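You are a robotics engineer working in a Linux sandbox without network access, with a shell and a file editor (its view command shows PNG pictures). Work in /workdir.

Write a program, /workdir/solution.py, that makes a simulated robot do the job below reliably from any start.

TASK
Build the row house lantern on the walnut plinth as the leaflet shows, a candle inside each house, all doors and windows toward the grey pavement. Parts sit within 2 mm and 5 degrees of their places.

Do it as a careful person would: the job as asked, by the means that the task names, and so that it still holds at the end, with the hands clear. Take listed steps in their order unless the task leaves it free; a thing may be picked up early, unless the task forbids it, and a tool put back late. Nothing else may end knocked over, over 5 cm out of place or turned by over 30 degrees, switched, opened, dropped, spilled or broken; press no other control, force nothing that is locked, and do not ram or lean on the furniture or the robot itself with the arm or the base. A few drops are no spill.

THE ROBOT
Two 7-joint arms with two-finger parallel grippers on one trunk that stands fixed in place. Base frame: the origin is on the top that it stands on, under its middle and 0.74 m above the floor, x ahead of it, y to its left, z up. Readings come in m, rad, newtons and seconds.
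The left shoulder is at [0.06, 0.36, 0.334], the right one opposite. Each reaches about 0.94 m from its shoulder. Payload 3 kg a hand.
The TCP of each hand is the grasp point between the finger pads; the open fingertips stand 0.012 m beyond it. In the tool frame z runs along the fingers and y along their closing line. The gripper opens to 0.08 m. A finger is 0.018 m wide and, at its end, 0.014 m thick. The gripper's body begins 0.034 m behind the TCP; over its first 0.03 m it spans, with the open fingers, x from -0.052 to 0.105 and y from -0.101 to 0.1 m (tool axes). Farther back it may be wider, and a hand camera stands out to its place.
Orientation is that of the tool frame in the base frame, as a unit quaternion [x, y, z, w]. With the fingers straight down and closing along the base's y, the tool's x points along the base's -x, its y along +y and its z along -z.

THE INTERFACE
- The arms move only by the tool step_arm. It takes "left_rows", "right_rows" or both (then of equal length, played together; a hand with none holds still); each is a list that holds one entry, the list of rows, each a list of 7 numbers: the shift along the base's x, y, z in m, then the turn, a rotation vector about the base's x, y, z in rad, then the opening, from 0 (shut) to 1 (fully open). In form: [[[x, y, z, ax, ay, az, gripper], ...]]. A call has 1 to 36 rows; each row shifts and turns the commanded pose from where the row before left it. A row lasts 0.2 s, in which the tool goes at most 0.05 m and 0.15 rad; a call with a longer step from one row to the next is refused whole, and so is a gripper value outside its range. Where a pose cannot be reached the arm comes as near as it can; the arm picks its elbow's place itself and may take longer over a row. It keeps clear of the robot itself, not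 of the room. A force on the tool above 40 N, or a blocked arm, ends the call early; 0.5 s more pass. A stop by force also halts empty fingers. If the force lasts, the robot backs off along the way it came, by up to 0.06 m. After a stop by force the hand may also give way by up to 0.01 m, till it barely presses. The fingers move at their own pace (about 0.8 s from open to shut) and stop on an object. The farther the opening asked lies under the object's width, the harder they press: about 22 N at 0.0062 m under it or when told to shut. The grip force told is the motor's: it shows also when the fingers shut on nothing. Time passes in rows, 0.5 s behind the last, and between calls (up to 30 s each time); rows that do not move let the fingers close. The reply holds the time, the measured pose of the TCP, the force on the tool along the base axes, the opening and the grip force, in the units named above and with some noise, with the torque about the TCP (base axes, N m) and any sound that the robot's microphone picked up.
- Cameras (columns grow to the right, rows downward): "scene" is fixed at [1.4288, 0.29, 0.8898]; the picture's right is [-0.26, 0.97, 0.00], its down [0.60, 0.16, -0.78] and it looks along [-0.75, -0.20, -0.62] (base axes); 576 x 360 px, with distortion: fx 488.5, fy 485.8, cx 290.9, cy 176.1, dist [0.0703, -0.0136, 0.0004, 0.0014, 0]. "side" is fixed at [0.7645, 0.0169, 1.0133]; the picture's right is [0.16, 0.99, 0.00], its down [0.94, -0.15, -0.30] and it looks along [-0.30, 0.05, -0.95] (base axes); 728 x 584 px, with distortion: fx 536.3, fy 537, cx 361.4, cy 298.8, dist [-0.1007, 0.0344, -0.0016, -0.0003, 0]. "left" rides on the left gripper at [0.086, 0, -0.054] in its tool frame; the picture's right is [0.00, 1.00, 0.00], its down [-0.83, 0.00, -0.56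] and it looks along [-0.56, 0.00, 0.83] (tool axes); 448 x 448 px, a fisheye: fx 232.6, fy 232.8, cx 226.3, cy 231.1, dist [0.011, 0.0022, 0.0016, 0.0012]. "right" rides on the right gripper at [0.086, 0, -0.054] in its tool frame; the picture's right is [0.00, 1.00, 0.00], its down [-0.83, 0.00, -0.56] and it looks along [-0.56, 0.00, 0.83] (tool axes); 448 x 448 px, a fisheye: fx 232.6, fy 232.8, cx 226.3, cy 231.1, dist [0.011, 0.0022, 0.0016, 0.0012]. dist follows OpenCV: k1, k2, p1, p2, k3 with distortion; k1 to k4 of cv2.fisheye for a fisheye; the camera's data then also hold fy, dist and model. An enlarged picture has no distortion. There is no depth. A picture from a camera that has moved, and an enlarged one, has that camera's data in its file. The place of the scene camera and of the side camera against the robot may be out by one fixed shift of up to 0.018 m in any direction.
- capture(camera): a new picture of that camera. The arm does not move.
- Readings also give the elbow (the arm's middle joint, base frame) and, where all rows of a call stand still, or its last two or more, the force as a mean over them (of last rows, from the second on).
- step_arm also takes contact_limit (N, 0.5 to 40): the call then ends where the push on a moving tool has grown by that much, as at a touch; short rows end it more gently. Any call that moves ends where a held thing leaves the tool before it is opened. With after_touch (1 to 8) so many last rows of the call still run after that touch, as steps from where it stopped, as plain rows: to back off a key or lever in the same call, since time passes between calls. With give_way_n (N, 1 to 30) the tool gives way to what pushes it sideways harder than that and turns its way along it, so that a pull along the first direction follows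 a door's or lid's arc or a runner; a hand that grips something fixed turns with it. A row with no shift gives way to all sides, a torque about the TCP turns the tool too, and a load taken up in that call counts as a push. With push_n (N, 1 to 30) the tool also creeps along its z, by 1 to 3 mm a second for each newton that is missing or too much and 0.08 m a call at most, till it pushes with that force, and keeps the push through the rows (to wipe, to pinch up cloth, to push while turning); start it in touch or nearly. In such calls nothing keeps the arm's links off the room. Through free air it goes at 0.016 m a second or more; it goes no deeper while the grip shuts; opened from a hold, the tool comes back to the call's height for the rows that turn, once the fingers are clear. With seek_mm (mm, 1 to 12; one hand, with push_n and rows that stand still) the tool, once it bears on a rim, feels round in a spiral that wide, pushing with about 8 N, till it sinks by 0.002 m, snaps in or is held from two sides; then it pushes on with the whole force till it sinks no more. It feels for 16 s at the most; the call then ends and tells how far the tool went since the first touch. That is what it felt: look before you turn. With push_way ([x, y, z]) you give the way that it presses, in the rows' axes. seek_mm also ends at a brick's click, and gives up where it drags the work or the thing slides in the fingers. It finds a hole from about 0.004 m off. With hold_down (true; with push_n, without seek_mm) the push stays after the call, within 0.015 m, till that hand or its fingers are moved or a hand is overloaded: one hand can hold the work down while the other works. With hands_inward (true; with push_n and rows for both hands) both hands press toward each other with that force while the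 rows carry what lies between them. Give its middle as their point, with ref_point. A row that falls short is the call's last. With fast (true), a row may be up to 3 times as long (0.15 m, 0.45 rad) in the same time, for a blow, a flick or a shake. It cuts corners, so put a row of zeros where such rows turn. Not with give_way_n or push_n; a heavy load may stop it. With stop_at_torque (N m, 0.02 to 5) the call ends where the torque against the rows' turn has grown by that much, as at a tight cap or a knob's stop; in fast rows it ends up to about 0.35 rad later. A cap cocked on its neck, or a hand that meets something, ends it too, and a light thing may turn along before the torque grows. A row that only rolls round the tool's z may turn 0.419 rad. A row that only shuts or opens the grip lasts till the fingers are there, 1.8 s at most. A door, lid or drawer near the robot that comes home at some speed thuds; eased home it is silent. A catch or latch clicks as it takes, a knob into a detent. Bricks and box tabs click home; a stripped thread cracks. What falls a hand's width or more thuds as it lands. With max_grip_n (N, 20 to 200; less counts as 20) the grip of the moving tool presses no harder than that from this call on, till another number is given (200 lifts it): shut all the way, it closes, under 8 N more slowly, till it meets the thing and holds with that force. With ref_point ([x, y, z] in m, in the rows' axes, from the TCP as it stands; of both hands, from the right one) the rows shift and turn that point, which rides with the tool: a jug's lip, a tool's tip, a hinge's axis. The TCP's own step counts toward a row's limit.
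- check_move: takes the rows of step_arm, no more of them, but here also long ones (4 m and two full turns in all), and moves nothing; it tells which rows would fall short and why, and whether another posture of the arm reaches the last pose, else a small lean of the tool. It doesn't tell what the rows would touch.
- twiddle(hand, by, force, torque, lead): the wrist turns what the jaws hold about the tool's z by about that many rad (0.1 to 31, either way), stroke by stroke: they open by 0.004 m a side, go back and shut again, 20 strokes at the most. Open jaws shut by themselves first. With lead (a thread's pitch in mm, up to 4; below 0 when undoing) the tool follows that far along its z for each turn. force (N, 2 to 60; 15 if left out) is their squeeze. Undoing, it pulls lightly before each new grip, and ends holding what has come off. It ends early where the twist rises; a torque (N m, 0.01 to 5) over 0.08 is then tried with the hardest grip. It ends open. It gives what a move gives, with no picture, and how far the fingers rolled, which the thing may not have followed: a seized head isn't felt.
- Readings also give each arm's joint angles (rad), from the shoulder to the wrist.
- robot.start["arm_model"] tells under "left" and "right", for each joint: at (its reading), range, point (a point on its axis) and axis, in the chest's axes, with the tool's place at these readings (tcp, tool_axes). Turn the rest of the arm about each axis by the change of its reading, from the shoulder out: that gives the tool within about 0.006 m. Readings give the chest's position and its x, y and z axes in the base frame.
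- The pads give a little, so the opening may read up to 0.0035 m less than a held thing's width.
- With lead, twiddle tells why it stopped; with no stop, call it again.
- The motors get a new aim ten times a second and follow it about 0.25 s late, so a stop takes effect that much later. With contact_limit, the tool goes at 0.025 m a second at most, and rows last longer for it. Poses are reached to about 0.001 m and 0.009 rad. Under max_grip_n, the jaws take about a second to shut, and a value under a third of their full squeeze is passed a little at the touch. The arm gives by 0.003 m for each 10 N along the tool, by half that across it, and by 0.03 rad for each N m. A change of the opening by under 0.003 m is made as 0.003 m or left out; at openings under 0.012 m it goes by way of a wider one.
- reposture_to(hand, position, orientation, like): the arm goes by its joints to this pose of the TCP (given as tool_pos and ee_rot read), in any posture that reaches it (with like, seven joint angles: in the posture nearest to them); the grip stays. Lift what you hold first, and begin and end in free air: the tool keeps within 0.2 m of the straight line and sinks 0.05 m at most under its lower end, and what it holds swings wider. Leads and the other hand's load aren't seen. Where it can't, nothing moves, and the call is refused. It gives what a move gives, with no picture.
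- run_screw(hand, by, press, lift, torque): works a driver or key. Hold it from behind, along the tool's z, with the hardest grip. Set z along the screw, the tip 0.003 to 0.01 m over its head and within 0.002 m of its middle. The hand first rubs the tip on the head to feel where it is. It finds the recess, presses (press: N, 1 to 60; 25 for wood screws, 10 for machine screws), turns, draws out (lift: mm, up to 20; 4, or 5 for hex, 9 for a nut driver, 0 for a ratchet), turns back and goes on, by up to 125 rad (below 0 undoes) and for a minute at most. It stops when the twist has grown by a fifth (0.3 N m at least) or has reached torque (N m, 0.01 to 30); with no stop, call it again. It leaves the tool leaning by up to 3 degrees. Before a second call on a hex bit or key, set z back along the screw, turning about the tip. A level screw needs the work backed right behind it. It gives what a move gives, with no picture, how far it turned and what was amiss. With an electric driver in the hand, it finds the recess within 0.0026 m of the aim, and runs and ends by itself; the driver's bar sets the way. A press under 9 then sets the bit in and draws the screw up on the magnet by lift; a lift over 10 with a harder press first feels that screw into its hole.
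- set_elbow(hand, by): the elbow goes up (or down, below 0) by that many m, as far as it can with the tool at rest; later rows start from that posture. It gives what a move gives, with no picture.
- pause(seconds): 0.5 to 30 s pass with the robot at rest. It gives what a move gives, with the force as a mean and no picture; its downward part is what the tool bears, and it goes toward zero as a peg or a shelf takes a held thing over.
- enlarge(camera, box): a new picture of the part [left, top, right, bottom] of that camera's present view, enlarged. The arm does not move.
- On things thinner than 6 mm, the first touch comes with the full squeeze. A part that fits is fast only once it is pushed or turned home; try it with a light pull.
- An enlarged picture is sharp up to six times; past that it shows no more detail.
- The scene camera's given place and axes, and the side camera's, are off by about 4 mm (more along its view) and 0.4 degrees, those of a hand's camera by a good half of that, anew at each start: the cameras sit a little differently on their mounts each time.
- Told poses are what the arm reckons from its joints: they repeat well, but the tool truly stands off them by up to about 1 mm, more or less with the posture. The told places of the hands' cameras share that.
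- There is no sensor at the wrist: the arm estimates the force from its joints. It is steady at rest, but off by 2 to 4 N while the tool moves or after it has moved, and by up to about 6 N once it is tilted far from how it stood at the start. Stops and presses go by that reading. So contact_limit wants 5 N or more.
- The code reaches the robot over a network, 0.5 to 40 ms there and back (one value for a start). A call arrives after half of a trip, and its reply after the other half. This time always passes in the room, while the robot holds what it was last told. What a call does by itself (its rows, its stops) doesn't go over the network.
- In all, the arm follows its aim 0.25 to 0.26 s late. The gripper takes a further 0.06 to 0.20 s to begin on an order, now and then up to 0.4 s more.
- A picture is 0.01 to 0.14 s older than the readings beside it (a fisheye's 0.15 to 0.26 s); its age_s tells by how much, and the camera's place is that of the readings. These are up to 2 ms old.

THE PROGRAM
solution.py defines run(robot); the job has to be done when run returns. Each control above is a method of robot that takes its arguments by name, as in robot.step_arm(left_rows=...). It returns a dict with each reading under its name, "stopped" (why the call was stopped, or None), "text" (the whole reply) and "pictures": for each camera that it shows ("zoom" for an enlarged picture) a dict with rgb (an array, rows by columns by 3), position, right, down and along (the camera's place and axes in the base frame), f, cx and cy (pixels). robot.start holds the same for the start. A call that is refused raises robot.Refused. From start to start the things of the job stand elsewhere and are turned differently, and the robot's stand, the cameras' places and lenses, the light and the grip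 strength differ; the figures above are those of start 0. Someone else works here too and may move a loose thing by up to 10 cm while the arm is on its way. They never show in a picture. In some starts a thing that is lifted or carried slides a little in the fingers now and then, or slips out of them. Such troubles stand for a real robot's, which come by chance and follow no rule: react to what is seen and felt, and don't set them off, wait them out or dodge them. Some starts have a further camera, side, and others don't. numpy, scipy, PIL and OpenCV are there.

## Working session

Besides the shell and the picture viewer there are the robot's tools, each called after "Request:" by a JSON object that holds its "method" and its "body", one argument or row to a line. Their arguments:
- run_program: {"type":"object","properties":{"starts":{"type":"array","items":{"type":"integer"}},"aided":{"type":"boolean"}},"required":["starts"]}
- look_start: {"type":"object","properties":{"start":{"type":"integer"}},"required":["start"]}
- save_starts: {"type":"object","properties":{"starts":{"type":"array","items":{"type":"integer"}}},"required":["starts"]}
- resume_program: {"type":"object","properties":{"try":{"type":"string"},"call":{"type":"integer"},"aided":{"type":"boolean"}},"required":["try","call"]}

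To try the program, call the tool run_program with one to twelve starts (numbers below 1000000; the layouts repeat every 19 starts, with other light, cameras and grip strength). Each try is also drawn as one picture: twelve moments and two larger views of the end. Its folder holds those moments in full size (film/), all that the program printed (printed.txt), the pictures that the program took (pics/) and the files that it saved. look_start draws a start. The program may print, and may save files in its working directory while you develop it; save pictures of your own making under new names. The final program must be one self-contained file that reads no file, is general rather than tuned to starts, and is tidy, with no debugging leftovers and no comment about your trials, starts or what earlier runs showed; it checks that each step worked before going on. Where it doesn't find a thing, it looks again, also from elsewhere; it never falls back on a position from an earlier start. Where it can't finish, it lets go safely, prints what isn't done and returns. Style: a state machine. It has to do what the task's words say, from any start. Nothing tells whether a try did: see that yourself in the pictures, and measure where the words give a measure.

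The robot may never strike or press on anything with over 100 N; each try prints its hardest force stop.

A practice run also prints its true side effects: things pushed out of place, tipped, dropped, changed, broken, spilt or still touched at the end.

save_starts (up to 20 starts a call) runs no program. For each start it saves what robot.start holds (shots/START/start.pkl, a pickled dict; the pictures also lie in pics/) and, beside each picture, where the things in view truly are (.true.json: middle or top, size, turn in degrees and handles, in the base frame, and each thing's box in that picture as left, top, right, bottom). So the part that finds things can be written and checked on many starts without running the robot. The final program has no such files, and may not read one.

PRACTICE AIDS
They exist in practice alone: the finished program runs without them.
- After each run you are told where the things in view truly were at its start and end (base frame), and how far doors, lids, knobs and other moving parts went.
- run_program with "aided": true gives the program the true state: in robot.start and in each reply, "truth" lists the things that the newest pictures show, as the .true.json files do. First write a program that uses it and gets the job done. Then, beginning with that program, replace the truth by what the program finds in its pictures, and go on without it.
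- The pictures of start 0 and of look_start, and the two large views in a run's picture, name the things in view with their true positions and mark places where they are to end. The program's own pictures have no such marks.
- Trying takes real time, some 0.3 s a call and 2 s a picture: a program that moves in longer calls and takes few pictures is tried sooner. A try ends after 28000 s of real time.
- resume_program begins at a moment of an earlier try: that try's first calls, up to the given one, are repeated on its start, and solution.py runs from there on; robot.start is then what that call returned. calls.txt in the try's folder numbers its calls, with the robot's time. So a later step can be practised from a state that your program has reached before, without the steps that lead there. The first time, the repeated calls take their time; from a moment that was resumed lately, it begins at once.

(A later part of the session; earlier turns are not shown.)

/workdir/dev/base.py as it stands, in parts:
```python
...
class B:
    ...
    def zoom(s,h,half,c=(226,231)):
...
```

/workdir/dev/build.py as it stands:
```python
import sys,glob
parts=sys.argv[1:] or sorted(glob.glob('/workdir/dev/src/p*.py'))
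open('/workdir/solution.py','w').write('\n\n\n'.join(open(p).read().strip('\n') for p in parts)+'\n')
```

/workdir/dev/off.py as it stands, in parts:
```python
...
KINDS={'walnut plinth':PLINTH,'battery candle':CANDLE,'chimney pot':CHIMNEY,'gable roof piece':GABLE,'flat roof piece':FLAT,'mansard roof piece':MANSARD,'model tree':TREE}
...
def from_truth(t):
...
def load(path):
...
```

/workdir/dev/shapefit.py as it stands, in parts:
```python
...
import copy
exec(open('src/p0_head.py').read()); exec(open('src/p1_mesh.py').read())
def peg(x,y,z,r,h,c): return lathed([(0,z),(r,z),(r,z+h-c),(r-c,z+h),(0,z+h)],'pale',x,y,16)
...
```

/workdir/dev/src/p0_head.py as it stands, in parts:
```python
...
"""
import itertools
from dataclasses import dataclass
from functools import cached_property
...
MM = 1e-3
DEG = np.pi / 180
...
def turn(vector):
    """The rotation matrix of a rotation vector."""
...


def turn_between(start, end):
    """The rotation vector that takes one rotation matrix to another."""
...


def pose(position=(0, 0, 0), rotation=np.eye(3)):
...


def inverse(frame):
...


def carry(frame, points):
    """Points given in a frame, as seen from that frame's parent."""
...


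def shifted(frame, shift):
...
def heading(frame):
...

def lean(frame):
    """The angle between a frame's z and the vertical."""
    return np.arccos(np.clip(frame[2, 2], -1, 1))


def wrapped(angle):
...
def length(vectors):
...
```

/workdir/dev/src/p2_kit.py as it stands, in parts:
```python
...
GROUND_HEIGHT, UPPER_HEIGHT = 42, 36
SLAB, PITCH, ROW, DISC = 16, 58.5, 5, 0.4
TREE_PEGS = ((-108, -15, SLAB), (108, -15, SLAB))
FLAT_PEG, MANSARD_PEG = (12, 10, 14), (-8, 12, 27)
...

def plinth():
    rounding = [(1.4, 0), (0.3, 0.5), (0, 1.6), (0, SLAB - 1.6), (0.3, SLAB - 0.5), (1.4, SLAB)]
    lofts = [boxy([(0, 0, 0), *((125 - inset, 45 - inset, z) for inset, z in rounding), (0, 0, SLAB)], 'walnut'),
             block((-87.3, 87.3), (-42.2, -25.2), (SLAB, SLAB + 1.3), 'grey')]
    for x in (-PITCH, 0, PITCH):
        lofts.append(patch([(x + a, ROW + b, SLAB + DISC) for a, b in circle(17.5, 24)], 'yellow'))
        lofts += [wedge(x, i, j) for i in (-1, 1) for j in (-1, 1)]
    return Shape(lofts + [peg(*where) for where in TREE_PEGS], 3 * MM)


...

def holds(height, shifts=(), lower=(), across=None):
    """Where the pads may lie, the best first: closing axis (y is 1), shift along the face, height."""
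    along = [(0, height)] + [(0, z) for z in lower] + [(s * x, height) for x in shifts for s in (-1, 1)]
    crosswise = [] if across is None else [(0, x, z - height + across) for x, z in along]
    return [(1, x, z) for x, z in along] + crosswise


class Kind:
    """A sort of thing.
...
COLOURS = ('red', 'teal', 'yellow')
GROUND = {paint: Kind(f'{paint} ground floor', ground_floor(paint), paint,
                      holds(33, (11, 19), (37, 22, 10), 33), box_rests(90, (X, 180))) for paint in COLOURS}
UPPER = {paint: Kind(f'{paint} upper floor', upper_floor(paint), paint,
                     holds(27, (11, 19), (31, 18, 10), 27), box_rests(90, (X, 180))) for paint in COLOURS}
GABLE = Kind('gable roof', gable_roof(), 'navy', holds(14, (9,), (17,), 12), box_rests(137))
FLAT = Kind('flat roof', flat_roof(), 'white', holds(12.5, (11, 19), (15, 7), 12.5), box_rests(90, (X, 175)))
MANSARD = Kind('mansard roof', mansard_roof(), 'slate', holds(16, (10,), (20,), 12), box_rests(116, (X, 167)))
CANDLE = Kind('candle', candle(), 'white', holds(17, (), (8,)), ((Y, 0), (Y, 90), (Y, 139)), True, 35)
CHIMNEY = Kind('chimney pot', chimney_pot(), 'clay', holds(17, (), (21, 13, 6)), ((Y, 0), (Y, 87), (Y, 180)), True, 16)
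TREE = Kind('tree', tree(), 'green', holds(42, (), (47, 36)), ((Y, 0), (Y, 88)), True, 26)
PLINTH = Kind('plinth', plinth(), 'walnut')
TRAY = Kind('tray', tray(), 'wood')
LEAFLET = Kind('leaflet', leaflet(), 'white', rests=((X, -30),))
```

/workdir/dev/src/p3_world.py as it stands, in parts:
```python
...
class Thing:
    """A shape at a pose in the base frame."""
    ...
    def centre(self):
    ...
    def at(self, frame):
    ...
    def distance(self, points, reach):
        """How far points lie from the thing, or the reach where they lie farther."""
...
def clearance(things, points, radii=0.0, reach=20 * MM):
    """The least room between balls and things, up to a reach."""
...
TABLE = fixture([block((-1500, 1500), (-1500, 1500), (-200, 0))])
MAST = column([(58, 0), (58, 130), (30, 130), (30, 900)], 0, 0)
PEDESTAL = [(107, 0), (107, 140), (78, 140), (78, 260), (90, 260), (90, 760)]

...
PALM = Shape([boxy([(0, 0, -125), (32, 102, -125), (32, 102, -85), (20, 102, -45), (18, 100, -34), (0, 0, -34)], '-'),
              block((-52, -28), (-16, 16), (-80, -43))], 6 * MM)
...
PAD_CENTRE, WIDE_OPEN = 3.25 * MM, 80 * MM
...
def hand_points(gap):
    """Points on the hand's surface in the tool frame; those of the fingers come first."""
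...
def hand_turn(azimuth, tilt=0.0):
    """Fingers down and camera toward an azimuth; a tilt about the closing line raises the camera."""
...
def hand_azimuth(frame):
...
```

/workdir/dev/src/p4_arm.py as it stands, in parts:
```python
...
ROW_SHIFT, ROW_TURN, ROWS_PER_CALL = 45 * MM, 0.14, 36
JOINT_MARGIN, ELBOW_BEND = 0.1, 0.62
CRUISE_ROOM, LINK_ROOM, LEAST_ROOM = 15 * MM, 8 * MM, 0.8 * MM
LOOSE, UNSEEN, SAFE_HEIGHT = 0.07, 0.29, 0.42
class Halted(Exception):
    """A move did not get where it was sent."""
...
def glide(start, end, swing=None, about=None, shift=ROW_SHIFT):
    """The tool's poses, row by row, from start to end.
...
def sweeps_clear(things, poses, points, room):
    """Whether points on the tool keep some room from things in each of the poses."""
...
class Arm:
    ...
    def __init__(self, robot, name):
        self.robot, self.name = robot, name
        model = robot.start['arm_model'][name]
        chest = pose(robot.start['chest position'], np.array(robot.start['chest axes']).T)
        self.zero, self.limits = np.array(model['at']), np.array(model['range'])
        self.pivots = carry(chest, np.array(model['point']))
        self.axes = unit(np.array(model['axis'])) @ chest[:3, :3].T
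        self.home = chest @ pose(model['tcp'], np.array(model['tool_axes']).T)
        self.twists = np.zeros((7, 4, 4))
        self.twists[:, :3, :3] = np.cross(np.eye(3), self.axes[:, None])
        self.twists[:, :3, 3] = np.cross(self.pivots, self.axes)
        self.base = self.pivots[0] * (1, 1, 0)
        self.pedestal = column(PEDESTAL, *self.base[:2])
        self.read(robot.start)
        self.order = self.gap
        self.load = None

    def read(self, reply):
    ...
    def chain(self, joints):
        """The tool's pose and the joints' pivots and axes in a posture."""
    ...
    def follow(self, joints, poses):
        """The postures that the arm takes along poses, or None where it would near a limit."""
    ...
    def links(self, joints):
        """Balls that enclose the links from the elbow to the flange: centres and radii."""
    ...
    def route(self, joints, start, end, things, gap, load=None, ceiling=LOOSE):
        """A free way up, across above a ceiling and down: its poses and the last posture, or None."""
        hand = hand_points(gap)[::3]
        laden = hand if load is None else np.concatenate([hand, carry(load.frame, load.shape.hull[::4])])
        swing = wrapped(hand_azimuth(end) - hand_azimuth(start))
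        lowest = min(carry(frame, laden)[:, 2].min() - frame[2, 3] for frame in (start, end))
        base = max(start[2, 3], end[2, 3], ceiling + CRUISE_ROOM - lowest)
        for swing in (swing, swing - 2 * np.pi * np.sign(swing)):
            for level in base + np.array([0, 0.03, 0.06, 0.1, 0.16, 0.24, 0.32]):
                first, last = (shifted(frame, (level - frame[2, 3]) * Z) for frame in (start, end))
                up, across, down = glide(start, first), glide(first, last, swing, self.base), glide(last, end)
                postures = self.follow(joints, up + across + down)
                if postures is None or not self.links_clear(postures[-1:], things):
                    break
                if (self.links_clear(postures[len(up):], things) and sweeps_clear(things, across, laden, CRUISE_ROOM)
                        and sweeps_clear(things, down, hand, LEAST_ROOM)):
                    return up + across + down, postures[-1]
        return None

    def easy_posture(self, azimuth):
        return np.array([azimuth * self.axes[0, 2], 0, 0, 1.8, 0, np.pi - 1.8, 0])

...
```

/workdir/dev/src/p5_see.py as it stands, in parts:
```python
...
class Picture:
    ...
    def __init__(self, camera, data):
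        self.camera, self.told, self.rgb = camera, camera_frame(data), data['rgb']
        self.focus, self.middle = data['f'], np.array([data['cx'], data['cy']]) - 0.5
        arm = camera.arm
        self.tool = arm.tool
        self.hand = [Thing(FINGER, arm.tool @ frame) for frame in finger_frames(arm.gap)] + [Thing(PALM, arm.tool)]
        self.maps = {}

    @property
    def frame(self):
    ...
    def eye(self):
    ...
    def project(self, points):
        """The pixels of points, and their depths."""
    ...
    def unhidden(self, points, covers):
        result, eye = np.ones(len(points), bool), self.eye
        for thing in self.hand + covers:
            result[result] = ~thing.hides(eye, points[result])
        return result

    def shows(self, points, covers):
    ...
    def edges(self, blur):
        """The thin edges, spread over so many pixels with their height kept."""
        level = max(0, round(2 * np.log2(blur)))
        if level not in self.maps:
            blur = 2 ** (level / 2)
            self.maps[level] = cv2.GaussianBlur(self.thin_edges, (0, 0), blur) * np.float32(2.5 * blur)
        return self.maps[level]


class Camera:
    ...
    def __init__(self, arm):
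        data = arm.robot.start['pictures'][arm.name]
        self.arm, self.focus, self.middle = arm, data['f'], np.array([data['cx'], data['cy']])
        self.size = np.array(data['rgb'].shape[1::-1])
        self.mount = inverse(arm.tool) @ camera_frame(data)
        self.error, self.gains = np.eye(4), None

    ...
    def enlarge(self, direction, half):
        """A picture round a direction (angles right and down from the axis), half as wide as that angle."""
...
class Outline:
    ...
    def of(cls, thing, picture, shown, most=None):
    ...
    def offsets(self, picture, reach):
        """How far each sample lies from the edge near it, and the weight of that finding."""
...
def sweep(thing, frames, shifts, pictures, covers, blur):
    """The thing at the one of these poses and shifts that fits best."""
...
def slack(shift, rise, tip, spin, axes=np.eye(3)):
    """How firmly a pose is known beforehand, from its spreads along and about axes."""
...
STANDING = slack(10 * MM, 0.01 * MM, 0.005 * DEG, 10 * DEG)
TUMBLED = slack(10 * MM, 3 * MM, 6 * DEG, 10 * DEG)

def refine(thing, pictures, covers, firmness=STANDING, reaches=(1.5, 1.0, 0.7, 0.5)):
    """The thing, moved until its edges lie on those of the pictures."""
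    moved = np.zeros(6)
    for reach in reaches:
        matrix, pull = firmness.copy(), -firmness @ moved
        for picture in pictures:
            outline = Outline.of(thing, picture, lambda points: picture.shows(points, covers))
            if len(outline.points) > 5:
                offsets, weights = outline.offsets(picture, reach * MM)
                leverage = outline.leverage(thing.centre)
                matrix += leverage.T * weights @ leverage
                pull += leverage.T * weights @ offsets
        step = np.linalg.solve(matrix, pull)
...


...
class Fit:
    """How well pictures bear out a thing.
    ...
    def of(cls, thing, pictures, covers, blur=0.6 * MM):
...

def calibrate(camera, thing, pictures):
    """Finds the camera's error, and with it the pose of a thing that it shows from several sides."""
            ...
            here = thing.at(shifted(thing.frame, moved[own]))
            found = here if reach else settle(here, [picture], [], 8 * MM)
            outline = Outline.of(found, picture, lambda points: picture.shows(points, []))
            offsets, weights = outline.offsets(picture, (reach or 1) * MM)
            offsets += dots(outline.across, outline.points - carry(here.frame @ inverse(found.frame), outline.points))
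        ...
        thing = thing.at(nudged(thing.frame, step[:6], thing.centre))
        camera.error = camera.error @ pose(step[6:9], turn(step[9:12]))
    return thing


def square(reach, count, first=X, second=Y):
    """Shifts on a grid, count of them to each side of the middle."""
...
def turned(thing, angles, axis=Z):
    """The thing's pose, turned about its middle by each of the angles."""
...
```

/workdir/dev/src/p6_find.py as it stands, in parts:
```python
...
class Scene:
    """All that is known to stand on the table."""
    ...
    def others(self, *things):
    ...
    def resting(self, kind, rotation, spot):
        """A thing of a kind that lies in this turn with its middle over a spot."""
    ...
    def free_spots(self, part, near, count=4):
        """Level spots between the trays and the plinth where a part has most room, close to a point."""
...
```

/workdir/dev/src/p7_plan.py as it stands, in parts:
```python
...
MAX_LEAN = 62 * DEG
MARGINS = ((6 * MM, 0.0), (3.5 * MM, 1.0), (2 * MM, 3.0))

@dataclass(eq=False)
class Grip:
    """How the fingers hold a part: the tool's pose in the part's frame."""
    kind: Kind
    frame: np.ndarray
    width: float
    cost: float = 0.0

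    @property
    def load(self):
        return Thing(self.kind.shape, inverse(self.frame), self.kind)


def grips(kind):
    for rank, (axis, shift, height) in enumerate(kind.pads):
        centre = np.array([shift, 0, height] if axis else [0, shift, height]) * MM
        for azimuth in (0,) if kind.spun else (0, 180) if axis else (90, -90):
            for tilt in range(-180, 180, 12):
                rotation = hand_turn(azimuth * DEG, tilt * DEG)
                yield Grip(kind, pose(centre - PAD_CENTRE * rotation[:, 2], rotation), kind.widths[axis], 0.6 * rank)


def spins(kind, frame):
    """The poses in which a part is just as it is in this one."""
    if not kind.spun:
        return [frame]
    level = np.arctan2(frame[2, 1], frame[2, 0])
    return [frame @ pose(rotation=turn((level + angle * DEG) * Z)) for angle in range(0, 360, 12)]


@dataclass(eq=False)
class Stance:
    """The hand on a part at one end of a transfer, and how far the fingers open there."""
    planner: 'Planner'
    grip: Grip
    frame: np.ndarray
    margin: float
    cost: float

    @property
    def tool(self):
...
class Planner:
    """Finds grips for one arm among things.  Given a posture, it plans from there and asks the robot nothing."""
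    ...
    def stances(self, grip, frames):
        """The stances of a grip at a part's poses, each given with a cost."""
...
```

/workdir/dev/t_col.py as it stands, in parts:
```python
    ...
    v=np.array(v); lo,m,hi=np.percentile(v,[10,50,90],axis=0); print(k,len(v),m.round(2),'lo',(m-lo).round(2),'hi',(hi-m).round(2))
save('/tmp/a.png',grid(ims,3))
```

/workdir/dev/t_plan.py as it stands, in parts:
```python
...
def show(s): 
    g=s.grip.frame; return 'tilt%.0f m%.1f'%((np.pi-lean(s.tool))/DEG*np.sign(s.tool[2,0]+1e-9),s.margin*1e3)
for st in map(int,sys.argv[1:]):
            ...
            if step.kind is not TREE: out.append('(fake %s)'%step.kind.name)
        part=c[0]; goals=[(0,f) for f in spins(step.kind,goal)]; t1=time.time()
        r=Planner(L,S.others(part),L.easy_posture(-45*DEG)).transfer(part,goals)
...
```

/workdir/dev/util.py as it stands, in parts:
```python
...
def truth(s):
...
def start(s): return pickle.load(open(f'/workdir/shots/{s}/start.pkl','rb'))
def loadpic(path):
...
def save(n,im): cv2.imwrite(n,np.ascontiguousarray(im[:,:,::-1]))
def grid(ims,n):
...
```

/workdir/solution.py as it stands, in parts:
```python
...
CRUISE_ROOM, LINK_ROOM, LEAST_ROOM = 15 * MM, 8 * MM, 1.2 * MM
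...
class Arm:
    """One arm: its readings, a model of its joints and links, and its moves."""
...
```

```bash
cd /workdir/dev; export OMP_NUM_THREADS=1; cat > /tmp/t.py <<'E'
import sys; sys.path.insert(0,'/workdir/dev')
from off import *
K={k.name:k for k in list(KINDS.values())+[TRAY,LEAFLET,PLINTH]}
st=int(sys.argv[1]); kind=eval(sys.argv[2])
class R: start=start(st)
L,Rr=Arm(R,'left'),Arm(R,'right'); S=Scene([MAST,L.pedestal,Rr.pedestal])
S.things=[Thing(K[n].shape,f,K[n]) for n,f in pickle.load(open('scene_10.pkl','rb')) if n in('tray','leaflet')]
seen=[]
for t in truth(st):
    if t['name'] in KINDS and all(length(np.array(t['centre'])-c)>.01 for c in seen) and (kind is not MANSARD or 'roof' in t['name']): seen.append(np.array(t['centre'])); S.things.append(from_truth(t))
part=S.all(kind)[0]; print(part.frame[:3,3],heading(part.frame)/DEG)
names={id(MAST):'mast',id(L.pedestal):'Lp',id(Rr.pedestal):'Rp',id(TABLE):'table'}
nm=lambda t:names.get(id(t)) or t.kind.name[:7]
for A,a in((L,-45),(Rr,30)):
  pl=Planner(A,S.others(part),A.easy_posture(a*DEG))
  for g in grips(kind):
    if g.cost not in eval(sys.argv[3]): continue
    for s in pl.stances(g,[(0,part.frame)]):
        if s.margin!=3.5*MM: continue
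        hp=carry(s.tool,hand_points(s.gap)); bad=['%s%.0f'%(nm(t),clearance([t],hp)*1e3) for t in pl.things if clearance([t],hp)<1.6*MM]
        over=shifted(s.tool,.15*Z); ps=None
        for sw in(0,1):
            w=wrapped(hand_azimuth(over)-hand_azimuth(pl.tool)); w-=sw*2*np.pi*np.sign(w)
            ps=ps or A.follow(pl.joints,glide(pl.tool,over,w,A.base)+glide(over,s.tool))
        lk=''
        if ps: c,r=A.links(ps[-1]); lk=['%s:%d:%.0f'%(nm(t),np.argmin(t.distance(c,r+.02)-r),clearance([t],c,r)*1e3) for t in pl.things if t is not A.pedestal and clearance([t],c,r)<LINK_ROOM]
        if not bad or len(sys.argv)>4: print(A.name[0],g.cost,'az%.0f tilt%.0f'%(hand_azimuth(s.tool)/DEG,(np.pi-lean(s.tool))/DEG*np.sign(s.tool[2,0]+1e-9)),bad,'NOIK' if not ps else lk)
E
python3 /tmp/t.py 3 MANSARD "(0,)" all| head -24;  python3 /tmp/t.py 9 "GROUND['red']" "(0,0.6*8)"
```

```text
[ 0.066 -0.162  0.005] 47.0
l 0.0 az47 tilt-60 ['mast-1', 'tray-3', 'table-51'] []
l 0.0 az47 tilt-48 ['mast-1', 'tray-3', 'table-29'] ['mast:2:-15']
l 0.0 az47 tilt-36 ['mast-1', 'tray-3', 'table-5'] ['mast:2:-35']
l 0.0 az47 tilt-24 ['mast-1', 'tray-3'] ['mast:8:-46']
l 0.0 az47 tilt-12 ['mast1', 'tray-1'] ['mast:8:-30']
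l 0.0 az47 tilt0 ['tray0'] ['mast:3:-28']
l 0.0 az47 tilt12 ['Rp-9', 'tray-1'] ['mast:9:-29']
l 0.0 az47 tilt24 ['Rp-28', 'tray-3'] ['mast:10:-39', 'Rp:6:-6']
l 0.0 az47 tilt36 ['Rp-44', 'tray-3'] ['mast:10:-53', 'Rp:6:-19']
l 0.0 az47 tilt48 ['Rp-59', 'tray-3'] ['mast:11:-60', 'Rp:2:-38']
l 0.0 az47 tilt60 ['Rp-67', 'tray-3', 'table-1'] ['mast:11:-81', 'Rp:2:-57']
l 0.0 az-133 tilt-60 ['Rp-67', 'tray-3', 'table-51'] ['mast:11:-76', 'Rp:2:-58']
l 0.0 az-133 tilt-48 ['Rp-59', 'tray-3', 'table-29'] ['mast:11:-56', 'Rp:2:-40']
l 0.0 az-133 tilt-36 ['Rp-44', 'tray-3', 'table-5'] ['mast:10:-49', 'Rp:6:-19']
l 0.0 az-133 tilt-24 ['Rp-28', 'tray-3'] NOIK
l 0.0 az-133 tilt-12 ['Rp-9', 'tray-1'] NOIK
l 0.0 az-133 tilt0 ['tray0'] NOIK
l 0.0 az-133 tilt12 ['mast1', 'tray-1'] NOIK
l 0.0 az-133 tilt24 ['mast-1', 'tray-3'] ['mast:8:-47']
l 0.0 az-133 tilt36 ['mast-1', 'tray-3'] ['mast:2:-35']
l 0.0 az-133 tilt48 ['mast-1', 'tray-3'] ['mast:2:-15']
l 0.0 az-133 tilt60 ['mast-1', 'tray-3', 'table-1'] []
r 0.0 az47 tilt-60 ['mast-1', 'tray-3', 'table-51'] []
[ 0.165 -0.252  0.005] 34.00000000000001
```

```bash
cd /workdir/dev; export OMP_NUM_THREADS=1; python3 /tmp/t.py 9 "GROUND['red']" "(0,)" all | grep "^l" | grep -v "tilt-*[46]"; python3 - <<'E'
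import sys; sys.path.insert(0,'/workdir/dev')
from util import *
print([(t['name'][:10],t['centre'][:2],t['yaw']) for t in truth(9) if t['centre'][1]<-.05])
E
```

```text
l 0.0 az34 tilt-36 ['teal gr-3', 'yellow -15'] []
l 0.0 az34 tilt-24 ['teal gr-2', 'yellow -2'] []
l 0.0 az34 tilt-12 ['Rp0', 'teal gr1'] []
l 0.0 az34 tilt0 ['Rp-11'] ['Rp:4:-12']
l 0.0 az34 tilt12 ['Rp-26'] ['Rp:4:-33']
l 0.0 az34 tilt24 ['Rp-39'] ['Rp:4:-52']
l 0.0 az34 tilt36 ['Rp-48'] ['mast:11:-12', 'Rp:7:-73']
l 0.0 az-146 tilt-36 ['Rp-70'] NOIK
l 0.0 az-146 tilt-24 ['Rp-70'] NOIK
l 0.0 az-146 tilt-12 ['Rp-70'] NOIK
l 0.0 az-146 tilt0 ['Rp-53'] NOIK
l 0.0 az-146 tilt12 ['Rp-35', 'teal gr1'] []
l 0.0 az-146 tilt24 ['Rp-20', 'teal gr-2'] []
l 0.0 az-146 tilt36 ['Rp-6', 'teal gr-3', 'yellow -2'] []
[('walnut pli', [0.404, -0.089], 136.0), ('red ground', [0.165, -0.252], 34.0), ('red upper ', [0.342, -0.196], 44.0), ('teal groun', [0.219, -0.313], 70.0), ('teal upper', [0.228, -0.083], 42.0), ('teal upper', [0.17, -0.141], 47.0), ('flat roof ', [0.285, -0.139], 44.0), ('yellow gro', [0.226, -0.198], 45.0), ('mansard ro', [0.111, -0.2], 45.0)]
```

```bash
cd /workdir/dev; export OMP_NUM_THREADS=1; cat > /tmp/t.py <<'E'
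import sys; sys.path.insert(0,'/workdir/dev')
from off import *
import glob
best=[]
LF=[f for n,f in pickle.load(open('scene_10.pkl','rb')) if n=='leaflet'][0]
c=carry(LF,np.array([[-.2,0,.29],[.0,0,.29],[.2,0,.29],[-.2,0,.16],[.2,0,.16],[0,0,.22]]))
for f in glob.glob('/workdir/runs/00[3-7]*/pics/*.png'):
    try: p=loadpic(f)
    except Exception as e: continue
    if p.get('model'): continue
    uv=project(p,c); z=(c-p['position'])@p['along']; h,w=p['rgb'].shape[:2]
    ok=(z>0)&(uv[:,0]>0)&(uv[:,0]<w)&(uv[:,1]>0)&(uv[:,1]<h)
    if ok.sum()>=2: best.append((int(ok.sum()),round(float(p['f']/z.mean())),f))
print(sorted(best)[::-1][:12])
E
python3 /tmp/t.py; ls /workdir/pics | head
```

```text
[]
```

```bash
cd /workdir; for r in runs/00[2-7]*; do echo $r $(ls $r/pics | grep png | wc -l) $(ls $r | tr '\n' ' '); done; ls runs/003_start0/pics | grep png | head -30 | tr '\n' ' '; python3 -c "
import json,glob
f=sorted(glob.glob('runs/003_start0/pics/*zoom.json'))[0]; print(open(f).read()[:600])"
```

```text
runs/002_start1 12 calls.txt film film.png pics printed.txt solution.py
runs/003_start0 13 calls.txt film film.png pics printed.txt solution.py
runs/004_start0 28 calls.txt film film.png pics printed.txt solution.py
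runs/005_start0 16 calls.txt film film.png pics printed.txt solution.py
runs/006_start0 4 calls.txt film film.png pics printed.txt probe1.pkl solution.py
runs/007_start0 35 calls.txt film film.png pics printed.txt solution.py
000_left.png 000_right.png 000_scene.png 000_side.png 005_zoom.png 006_zoom.png 007_zoom.png 008_zoom.png 010_zoom.png 011_zoom.png 012_zoom.png 013_zoom.png 014_left.png {"position": [0.4956, 0.1073, 0.1983], "right": [0.9856, -0.1694, -0.0042], "down": [-0.1382, -0.8181, 0.5583], "along": [-0.0981, -0.5496, -0.8297], "f": 282.3, "cx": 224.5, "cy": 224.0, "age_s": 0.253}
```

```bash
cd /workdir/dev; python3 - <<'E'
from util import *
fs=sorted(glob.glob('/workdir/runs/003_start0/pics/*zoom.png'))+sorted(glob.glob('/workdir/runs/002_start1/pics/*zoom.png'))
save('/tmp/a.png',grid([cv2.putText(cv2.resize(cv2.imread(f)[:,:,::-1],(240,200)).copy(),f[14:17]+f[-13:-9],(2,14),0,.5,(255,0,0)) for f in fs],8))
E
```

```text
(no output)
```

View /tmp/a.png

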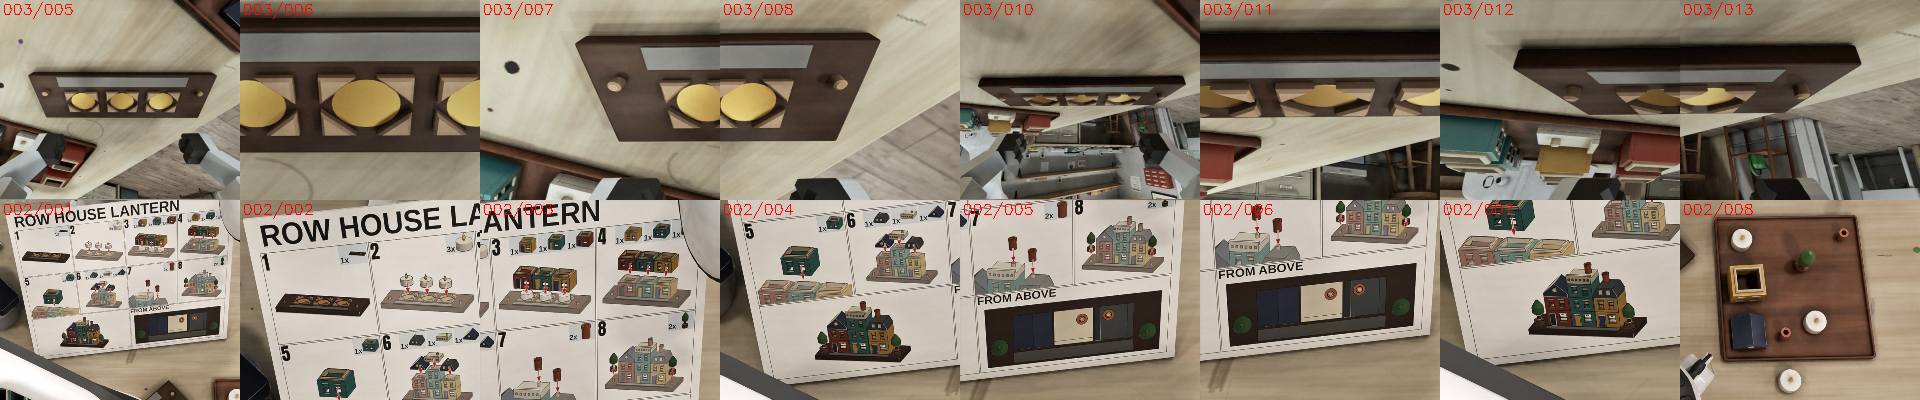

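```bash
cd /workdir/dev; python3 - <<'E'
def sub(p,*pairs):
    s=open(p).read()
    for a,b in pairs:
        assert a in s,(p,a); s=s.replace(a,b)
    open(p,'w').write(s)
sub('src/p0_head.py',("import itertools\n","import heapq\nimport itertools\nfrom collections import Counter\n"),
 ("def lean(frame):",'''def level(azimuth):
    return np.array([np.cos(azimuth), np.sin(azimuth), 0])


def lean(frame):'''))
sub('src/p2_kit.py',("holds(14, (9,), (17,), 12)","holds(15, (9,), (18, 21), 12)"),("holds(12.5, (11, 19), (15, 7), 12.5)","holds(12.5, (11, 19), (15, 17.5, 7), 12.5)"),
 ("holds(16, (10,), (20,), 12)","holds(17, (10,), (20, 23), 12)"),("holds(17, (), (8,))","holds(17, (), (19.5, 8))"),
 ("def plinth():","def plinth(sockets):"),("    for x in (-PITCH, 0, PITCH):","    for x in sockets:"),
 ("PLINTH = Kind('plinth', plinth(), 'walnut')","PLINTH = Kind('plinth', plinth((-PITCH, 0, PITCH)), 'walnut')\nBARE_PLINTH = Kind('plinth', plinth(()), 'walnut')"),
 ("shifts=(), lower=(), across","shifts=(), heights=(), across"),("for z in lower]","for z in heights]"))
sub('src/p3_world.py',("[(107, 0), (107, 140), (78, 140), (78, 260)","[(105, 0), (105, 140), (76, 140), (76, 260)"),("(58, 0), (58, 130), (30, 130), (30, 900)","(55, 0), (55, 130), (24, 130), (24, 900)"))
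s=open('src/p4_arm.py').read()
s=s[:s.index("    def easy_posture(")]+'''    def reaches(self, tool):
        """Whether the wrist can come near enough to a pose of the tool."""
        x, y, z = carry(inverse(tool), self.pivots[1])
        return np.hypot(np.hypot(x, y) - WRIST_OFFSET, z + WRIST_HEIGHT) < self.span

    def bearing(self, point):
        return np.arctan2(*(point[:2] - self.base[:2])[::-1])

    def easy_posture(self, azimuth, swing=0.0):
        """A high posture that points toward an azimuth and sends the elbow to one side when it reaches out."""
        return np.array([(azimuth + swing) * self.axes[0, 2], 0, -swing * self.axes[0, 2], 1.8, 0, np.pi - 1.8, 0])

    # -- the moves

    def rows(self, poses):
        return [[*(after[:3, 3] - before[:3, 3]), *turn_between(before[:3, :3], after[:3, :3]), self.order / WIDE_OPEN]
                for before, after in zip([self.tool] + poses, poses)]

    def play(self, rows, **guards):
        """Plays rows; returns why they were stopped, or None."""
        for chunk in np.array_split(rows, -(-len(rows) // ROWS_PER_CALL)) if rows else ():
            stopped = self.read(self.robot.step_arm(**{self.name + '_rows': [chunk.tolist()]}, **guards))
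            if stopped:
                return stopped
        return None

    def drive(self, poses):
        """Moves along poses, all the way."""
        stopped = self.play(self.rows(poses))
        if stopped or poses and length(self.tool[:3, 3] - poses[-1][:3, 3]) > 8 * MM:
            raise Halted(stopped or 'the arm fell short')

    def feel_down(self, poses, last_bit, beyond=0.0):
        """Follows a way and feels along its descent, slowly at the last; returns how far above its end it stops."""
        end, heights = poses[-1], np.array([frame[2, 3] for frame in poses])
        self.drive(poses[:np.flatnonzero(heights > heights.max() - 0.01 * MM)[-1] + 1][:-1 if heights.ptp() == 0 else None])
        for height, shift in ((last_bit, 10 * MM), (-beyond, 1.5 * MM)):
            if self.play(self.rows(glide(self.tool, shifted(end, height * Z), shift=shift)), contact_limit=TOUCH):
                break
        return self.tool[2, 3] - end[2, 3]

    def can_drive(self, poses):
        rows = self.rows(poses[::-1 - len(poses) // ROWS_PER_CALL][::-1])
        return not rows or 'would fall short' not in self.robot.check_move(**{self.name + '_rows': [rows]})['text']

    def grip(self, gap):
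        self.order = min(gap, WIDE_OPEN)
        self.play([[0] * 6 + [self.order / WIDE_OPEN]])

    def settle(self):
        self.read(self.robot.pause(seconds=0.5))

    def lift(self, rise):
        self.play(self.rows(glide(self.tool, shifted(self.tool, rise * Z))))

    def stand(self, azimuth, swing=0.0):
        """Rises clear of everything and goes into an easy posture."""
        first = self.bearing(self.tool[:3, 3])
        if self.tool[2, 3] < SAFE_HEIGHT:
            self.lift(max(0, UNSEEN - self.tool[2, 3]))
            high = pose(self.base + 0.5 * level(first) + SAFE_HEIGHT * Z, self.tool[:3, :3])
            self.play(self.rows(glide(self.tool, high)))
        for step in np.linspace(first, azimuth, 2 + int(abs(azimuth - first) / (75 * DEG)))[1:]:
            joints = self.easy_posture(step, swing)
            tool = self.chain(joints)[0]
            stopped = self.read(self.robot.reposture_to(
                hand=self.name, position=tool[:3, 3].tolist(), like=joints.tolist(),
                orientation=Rotation.from_matrix(tool[:3, :3]).as_quat().tolist()))
            if stopped:
                raise Halted(stopped)
'''
s=s.replace("[:-1 if heights.ptp() == 0 else None]","")
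s=s.replace("heights = poses[-1], np.array([frame[2, 3] for frame in poses])","heights = poses[-1], np.array([frame[2, 3] for frame in [self.tool] + poses])").replace("[-1] + 1])","[-1]])")
s=s.replace("JOINT_MARGIN, ELBOW_BEND = 0.1, 0.62","JOINT_MARGIN, ELBOW_BEND, WRIST_OFFSET, WRIST_HEIGHT = 0.1, 0.62, 0.088, 0.21\nTOUCH = 7")
s=s.replace("        self.read(robot.start)\n        self.order = self.gap\n","        self.span = length(self.chain(np.eye(7)[3] * ELBOW_BEND)[1][5] - self.pivots[1])\n        self.read(robot.start)\n        self.order = min(self.gap, WIDE_OPEN)\n")
s=s.replace("for level in base + np","for height in base + np").replace("(level - frame[2, 3]) * Z) for frame in (start, end))","(height - frame[2, 3]) * Z) for frame in (start, end))")
open('src/p4_arm.py','w').write(s)
sub('src/p5_see.py',("[Thing(PALM, arm.tool)]\n","[Thing(PALM, arm.tool)]\n        self.load = [arm.load.at(arm.tool @ arm.load.frame)] if arm.load else []\n"),
 ("for thing in self.hand + covers:","for thing in self.hand + self.load + covers:"),
 ("level = max(0, round(2 * np.log2(blur)))\n        if level not in self.maps:\n            blur = 2 ** (level / 2)\n            self.maps[level] =","grade = max(0, round(2 * np.log2(blur)))\n        if grade not in self.maps:\n            blur = 2 ** (grade / 2)\n            self.maps[grade] ="),("return self.maps[level]","return self.maps[grade]"),
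 ("def calibrate(camera, thing, pictures):","def calibrate(camera, thing, pictures, covers):"),("settle(here, [picture], [], 8 * MM)","settle(here, [picture], covers, 8 * MM)"),("lambda points: picture.shows(points, []))\n            offsets, weights = outline.offsets(picture, (reach","lambda points: picture.shows(points, covers))\n            if len(outline.points) < 20:\n                continue\n            offsets, weights = outline.offsets(picture, (reach"),
 ("self.error, self.gains = np.eye(4), None","self.error, self.gains, self.calibrated = np.eye(4), None, False"),
 ("        camera.error = camera.error @ pose(step[6:9], turn(step[9:12]))\n","        camera.error = camera.error @ pose(step[6:9], turn(step[9:12]))\n    camera.calibrated = True\n"),
 ("TUMBLED = slack(10 * MM, 3 * MM, 6 * DEG, 10 * DEG)","CLOSE_UP = slack(10 * MM, 0.5 * MM, 0.05 * DEG, 10 * DEG)\nTUMBLED = slack(10 * MM, 3 * MM, 6 * DEG, 10 * DEG)"))
open('src/p5_see.py','a').write('''

def settle_held(thing, picture):
    """The fit of a held thing, which may have slid or swivelled between the pads."""
    ahead, closing, along = picture.tool[:3, :3].T
    picture.load = []
    firmness = slack((1 * MM, 1 * MM), 1 * MM, (0.1 * DEG, 3 * DEG), 0.1 * DEG, picture.tool[:3, :3])
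    fits = [Fit.of(refine(thing, [picture], [], firmness), [picture], [], 0.3 * MM)]
    for reach, swivel, blur in ((15 * MM, 7 * DEG, 1.2 * MM), (3 * MM, 2 * DEG, 0.5 * MM)):
        frames = turned(thing, np.arange(-4, 5) * swivel, closing)
        thing = sweep(thing, frames, square(reach, 8, ahead, along), [picture], [], blur)
    fits.append(Fit.of(refine(thing, [picture], [], firmness), [picture], [], 0.3 * MM))
    return Fit.of(fits[int(fits[1].edges > fits[0].edges + 0.03)].thing, [picture], [])
''')
s=open('src/p7_plan.py').read()
s=s[:s.index("@dataclass(eq=False)\nclass Stance")]+'''@dataclass(eq=False)
class Stance:
    """The hand on a part at one end of a transfer."""
    planner: 'Planner'
    grip: Grip
    frame: np.ndarray
    cost: float

    @property
    def tool(self):
        return self.frame @ self.grip.frame

    @cached_property
    def opening(self):
        """The widest gap for which the fingers have room, with the cost of its tightness; or None."""
        things = self.planner.things + [Thing(self.grip.kind.shape, self.frame)]
        for margin, cost in MARGINS:
            gap = self.grip.width + 2 * margin
            if sweeps_clear(things, [self.tool], hand_points(gap), 0.45 * margin):
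                return gap, cost
        return None

    @property
    def gap(self):
        return self.opening[0]

    @cached_property
    def way(self):
        planner = self.planner
        return planner.arm.route(planner.joints, planner.tool, self.tool, planner.things, self.gap, planner.arm.load)

    @cached_property
    def is_allowed(self):
        return self.planner.supposed or self.planner.arm.can_drive(self.way[0])


def cheapest(options):
    """Those of the options (tuples of stances) that the hand has room for and the arm a way to, by cost."""
    queue = [(sum(stance.cost for stance in option), i, False) for i, option in enumerate(options)]
    heapq.heapify(queue)
    while queue:
        cost, i, measured = heapq.heappop(queue)
        if not measured and all(stance.opening for stance in options[i]):
            heapq.heappush(queue, (cost + sum(stance.opening[1] for stance in options[i]), i, True))
        elif measured and all(stance.way for stance in options[i]):
            yield options[i]


class Planner:
    """Finds grips for one arm among things.

    Given a posture, it supposes the arm to be in it.  With some whim, it tries other grips than the best.
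    """

    def __init__(self, arm, things, posture=None, whim=0):
        self.arm, self.things, self.supposed, self.whim = arm, things + [TABLE], posture is not None, whim
        self.joints, self.tool = (posture, arm.chain(posture)[0]) if self.supposed else (arm.joints, arm.tool)

    def stances(self, grip, frames):
        for frame in frames:
            tool = frame @ grip.frame
            tilt, roll = np.pi - lean(tool), abs(tool[2, 1])
            if tilt < MAX_LEAN and roll < 0.5 and self.arm.reaches(tool):
                twist = abs(wrapped(hand_azimuth(tool) - self.arm.bearing(tool[:3, 3])))
                yield Stance(self, grip, frame, grip.cost / 2 + tilt / (20 * DEG) + 10 * roll + 0.2 * twist)

    def transfer(self, part, goals, useful):
        """The best stances for taking up a part and putting it at a useful one of the goals, or None."""
        starts, options, dice = spins(part.kind, part.frame), [], np.random.default_rng(self.whim)
        for grip in grips(part.kind):
            grip.cost += min(self.whim, 3) * dice.random()
            picks = list(self.stances(grip, starts))
            options += itertools.product(picks, self.stances(grip, goals) if picks else ())
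        for pick, put in itertools.islice((pair for pair in cheapest(options) if useful(pair[1].frame)), 60):
            onward = self.arm.route(pick.way[1], pick.tool, put.tool, self.things, put.gap, pick.grip.load)
            if onward and pick.is_allowed and put.is_allowed:
                return pick, put
        return None

    def delivery(self, grip, goals, useful):
        """The best stance for putting the part that is held at a useful one of the goals, or None."""
        options = [(put,) for put in self.stances(grip, goals)]
        return next((put for put, in cheapest(options) if useful(put.frame) and put.is_allowed), None)


def anywhere(frame):
    return True


# ---------------------------------------------------------------- the leaflet's steps

@dataclass(eq=False)
class Step:
    """One part's place in the plinth's frame, its panel on the leaflet and the step just under it."""
    panel: int
    kind: Kind
    place: np.ndarray
    under: 'Step' = None

    @property
    def support(self):
        """The step that this one mates with; None for the plinth."""
        return self.under if self.under and self.under.kind is not CANDLE else None


def leaflet_steps():
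    steps, tops = [], {}

    def add(panel, kind, house, x=0, y=0, z=0):
        place = pose(np.array([(house - 1) * PITCH + x, ROW + y, SLAB + z]) * MM)
        tops[house] = Step(panel, kind, place, tops.get(house))
        steps.append(tops[house])

    eaves = GROUND_HEIGHT + UPPER_HEIGHT
    for house in range(3):
        add(2, CANDLE, house, z=DISC)
    for panel, kinds, height in ((3, GROUND, 0), (4, UPPER, GROUND_HEIGHT)):
        for house, paint in enumerate(COLOURS):
            add(panel, kinds[paint], house, z=height)
    add(5, UPPER['teal'], 1, z=eaves)
    add(6, GABLE, 0, z=eaves)
    add(6, MANSARD, 2, z=eaves)
    add(6, FLAT, 1, z=eaves + UPPER_HEIGHT)
    add(7, CHIMNEY, 2, *MANSARD_PEG + eaves * Z)
    add(7, CHIMNEY, 1, *FLAT_PEG + (eaves + UPPER_HEIGHT) * Z)
    return steps + [Step(8, TREE, pose(np.array(where) * MM)) for where in TREE_PEGS]
'''
s=s.replace("range(-180, 180, 12)","range(-180, 180, 10)").replace("    level = np.arctan2(frame[2, 1], frame[2, 0])\n    return [frame @ pose(rotation=turn((level + angle * DEG) * Z))","    first = np.arctan2(frame[2, 1], frame[2, 0]) if lean(frame) > 10 * DEG else -heading(frame)\n    return [frame @ pose(rotation=turn((first + angle * DEG) * Z))")
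open('src/p7_plan.py','w').write(s)
s=open('t_plan.py').read()
s=s[:s.index("        part=c[0]")].replace("s.margin*1e3)","(s.gap-s.grip.width)*500)")+'''        part=c[0]; goals=spins(step.kind,goal); t1=time.time()
        def attempt(part,goals):
            for A in (L,Rr):
                for sw in (0,35,-35):
                    r=Planner(A,S.others(part),A.easy_posture(A.bearing(part.centre),sw*DEG)).transfer(part,goals,anywhere)
                    if r: return A.name[0],sw,r
        r=attempt(part,goals); tag=''
        if r is None:
            r=attempt(part,[S.resting(part.kind,turn(a*DEG*Z),s).frame for s in S.free_spots(part,P.centre) for a in range(0,360,45)]); tag='STAGE'
        if r is None: out.append('NONE %s %s;'%(step.kind.name,part.centre[:2].round(2)))
        elif tag or r[:2]!=('l',0) or time.time()-t1>4: out.append('%s %s %s%d r%.0f %s>%s %.0fs;'%(tag,step.kind.name[:9],r[0],r[1],r[2][0].grip.cost/.6,show(r[2][0]),show(r[2][1]),time.time()-t1))
        part.frame=goal; part.done=1
    print(st,round(heading(P.frame)/DEG),'%.0fs'%(time.time()-t0),' '.join(out),flush=True)
'''
open('t_plan.py','w').write(s)
E
export OMP_NUM_THREADS=1 OPENBLAS_NUM_THREADS=1
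(timeout 570 python3 t_plan.py 0 1 2 3 4 5 6 7 8 > /tmp/o1 2>&1 & timeout 570 python3 t_plan.py 9 10 11 12 13 14 15 16 17 18 > /tmp/o2 2>&1; wait; cat /tmp/o1 /tmp/o2)
```

```text
0 170 27s STAGE mansard r r0 r0 tilt50 m6.0>tilt50 m6.0 21s;
1 -95 18s STAGE teal grou l0 r1 tilt-20 m6.0>tilt-20 m6.0 7s;  mansard r r0 r0 tilt50 m6.0>tilt50 m6.0 5s;
2 -11 45s NONE teal ground floor [ 0.13 -0.22]; NONE mansard roof [ 0.08 -0.16];
3 -31 38s STAGE teal grou l0 r8 tilt-10 m6.0>tilt-10 m6.0 6s;  teal uppe l35 r8 tilt20 m6.0>tilt20 m6.0 6s; NONE mansard roof [ 0.07 -0.16];
4 114 44s NONE teal ground floor [ 0.13 -0.22]; NONE mansard roof [ 0.08 -0.16];
5 -66 45s  teal grou l35 r0 tilt-10 m6.0>tilt-10 m6.0 2s; NONE mansard roof [ 0.08 -0.16];  tree l0 r0 tilt50 m6.0>tilt50 m6.0 11s;
6 118 44s NONE teal ground floor [ 0.12 -0.21];  teal uppe l35 r8 tilt20 m6.0>tilt20 m6.0 7s; NONE mansard roof [ 0.06 -0.15];
7 150 13s  mansard r r0 r0 tilt50 m6.0>tilt50 m6.0 5s;
8 -128 37s STAGE teal grou l35 r13 tilt-10 m6.0>tilt-10 m6.0 8s; NONE mansard roof [ 0.08 -0.16];
9 136 57s  mansard r r0 r0 tilt50 m6.0>tilt50 m6.0 5s;  tree r0 r0 tilt-30 m6.0>tilt-30 m6.0 40s;  tree l0 r0 tilt20 m6.0>tilt20 m2.0 9s;
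10 -92 52s NONE teal ground floor [ 0.13 -0.22]; NONE mansard roof [ 0.08 -0.16];
11 103 49s  red groun l35 r0 tilt-20 m6.0>tilt-20 m6.0 2s; NONE teal ground floor [ 0.12 -0.21];  teal uppe l35 r8 tilt20 m6.0>tilt20 m6.0 7s; NONE mansard roof [ 0.06 -0.15];
12 120 35s STAGE teal grou l0 r8 tilt-10 m6.0>tilt-10 m6.0 7s;  teal uppe l35 r8 tilt20 m6.0>tilt20 m6.0 5s; NONE mansard roof [ 0.07 -0.15];
13 -167 49s NONE teal ground floor [ 0.13 -0.22]; NONE mansard roof [ 0.08 -0.16];
14 156 53s NONE teal ground floor [ 0.12 -0.21];  teal uppe r0 r1 tilt60 m3.5>tilt60 m6.0 12s; NONE mansard roof [ 0.06 -0.15];
15 -76 43s STAGE teal grou l0 r0 tilt-10 m6.0>tilt-10 m6.0 9s; NONE mansard roof [ 0.08 -0.16];  tree l0 r0 tilt40 m6.0>tilt40 m6.0 5s;
16 -14 61s NONE teal ground floor [ 0.12 -0.22];  teal uppe l35 r8 tilt20 m6.0>tilt20 m6.0 10s; NONE mansard roof [ 0.07 -0.16];
17 -49 93s NONE teal ground floor [ 0.13 -0.22]; NONE mansard roof [ 0.08 -0.16];  tree l-35 r0 tilt30 m6.0>tilt30 m2.0 46s;
18 -15 29s  teal uppe l35 r8 tilt20 m6.0>tilt20 m6.0 7s; NONE mansard roof [ 0.06 -0.15];
```

```bash
cd /workdir/dev; cat > x_mast.py <<'E'
import pickle
def run(robot):
    L,R=Arm(robot,'left'),Arm(robot,'right')
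    R.stand(-110*DEG); rec=[]
    for sw in (0,35,65):
        L.stand(-70*DEG,sw*DEG)
        for az,tilt in((47,0),(-133,0),(-43,0)):
            top=pose((0.2,-0.16,0.2),hand_turn(az*DEG,tilt*DEG)); r=L.route(L.joints,L.tool,top,[MAST],0.08,ceiling=.15)
            if not r: print(sw,az,'no route'); continue
            L.drive(r[0]); out=[]
            for z in(0.025,0.12):
                lo,hi=-0.02,0.2
                for _ in range(6):
                    x=(lo+hi)/2; end=pose((x,-0.16,z),top[:3,:3]); mid=pose((0.2,-0.16,z),top[:3,:3]); ps=glide(L.tool,mid)+glide(mid,end)
                    rep=robot.check_move(left_rows=[L.rows(ps)]); ok='would fall short' not in rep['text']
                    if ok: hi=x
                    else: lo=x; txt=rep['text']
                end=pose((hi,-0.16,z),top[:3,:3]); q=L.follow(L.joints,glide(L.tool,mid)+glide(mid,end))
                if q:
                    c,rr=L.links(q[-1]); d=(length(c[:,:2])-rr)*1e3
                    print(sw,az,z,'xmin %.3f'%hi,'balls',d.round().astype(int),'hand',round(clearance([MAST],carry(end,hand_points(.08)),reach=.2)*1e3),q[-1].round(2))
                else: print(sw,az,z,'xmin %.3f'%hi,'noik')
            if az==47: robot.capture(camera='scene'); robot.enlarge(camera='scene',box=[60,0,380,200])
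            L.stand(-70*DEG,sw*DEG)
    print(txt[:500])
E
python3 build.py src/p[0-7]*.py x_mast.py
```

```text
(no output)
```

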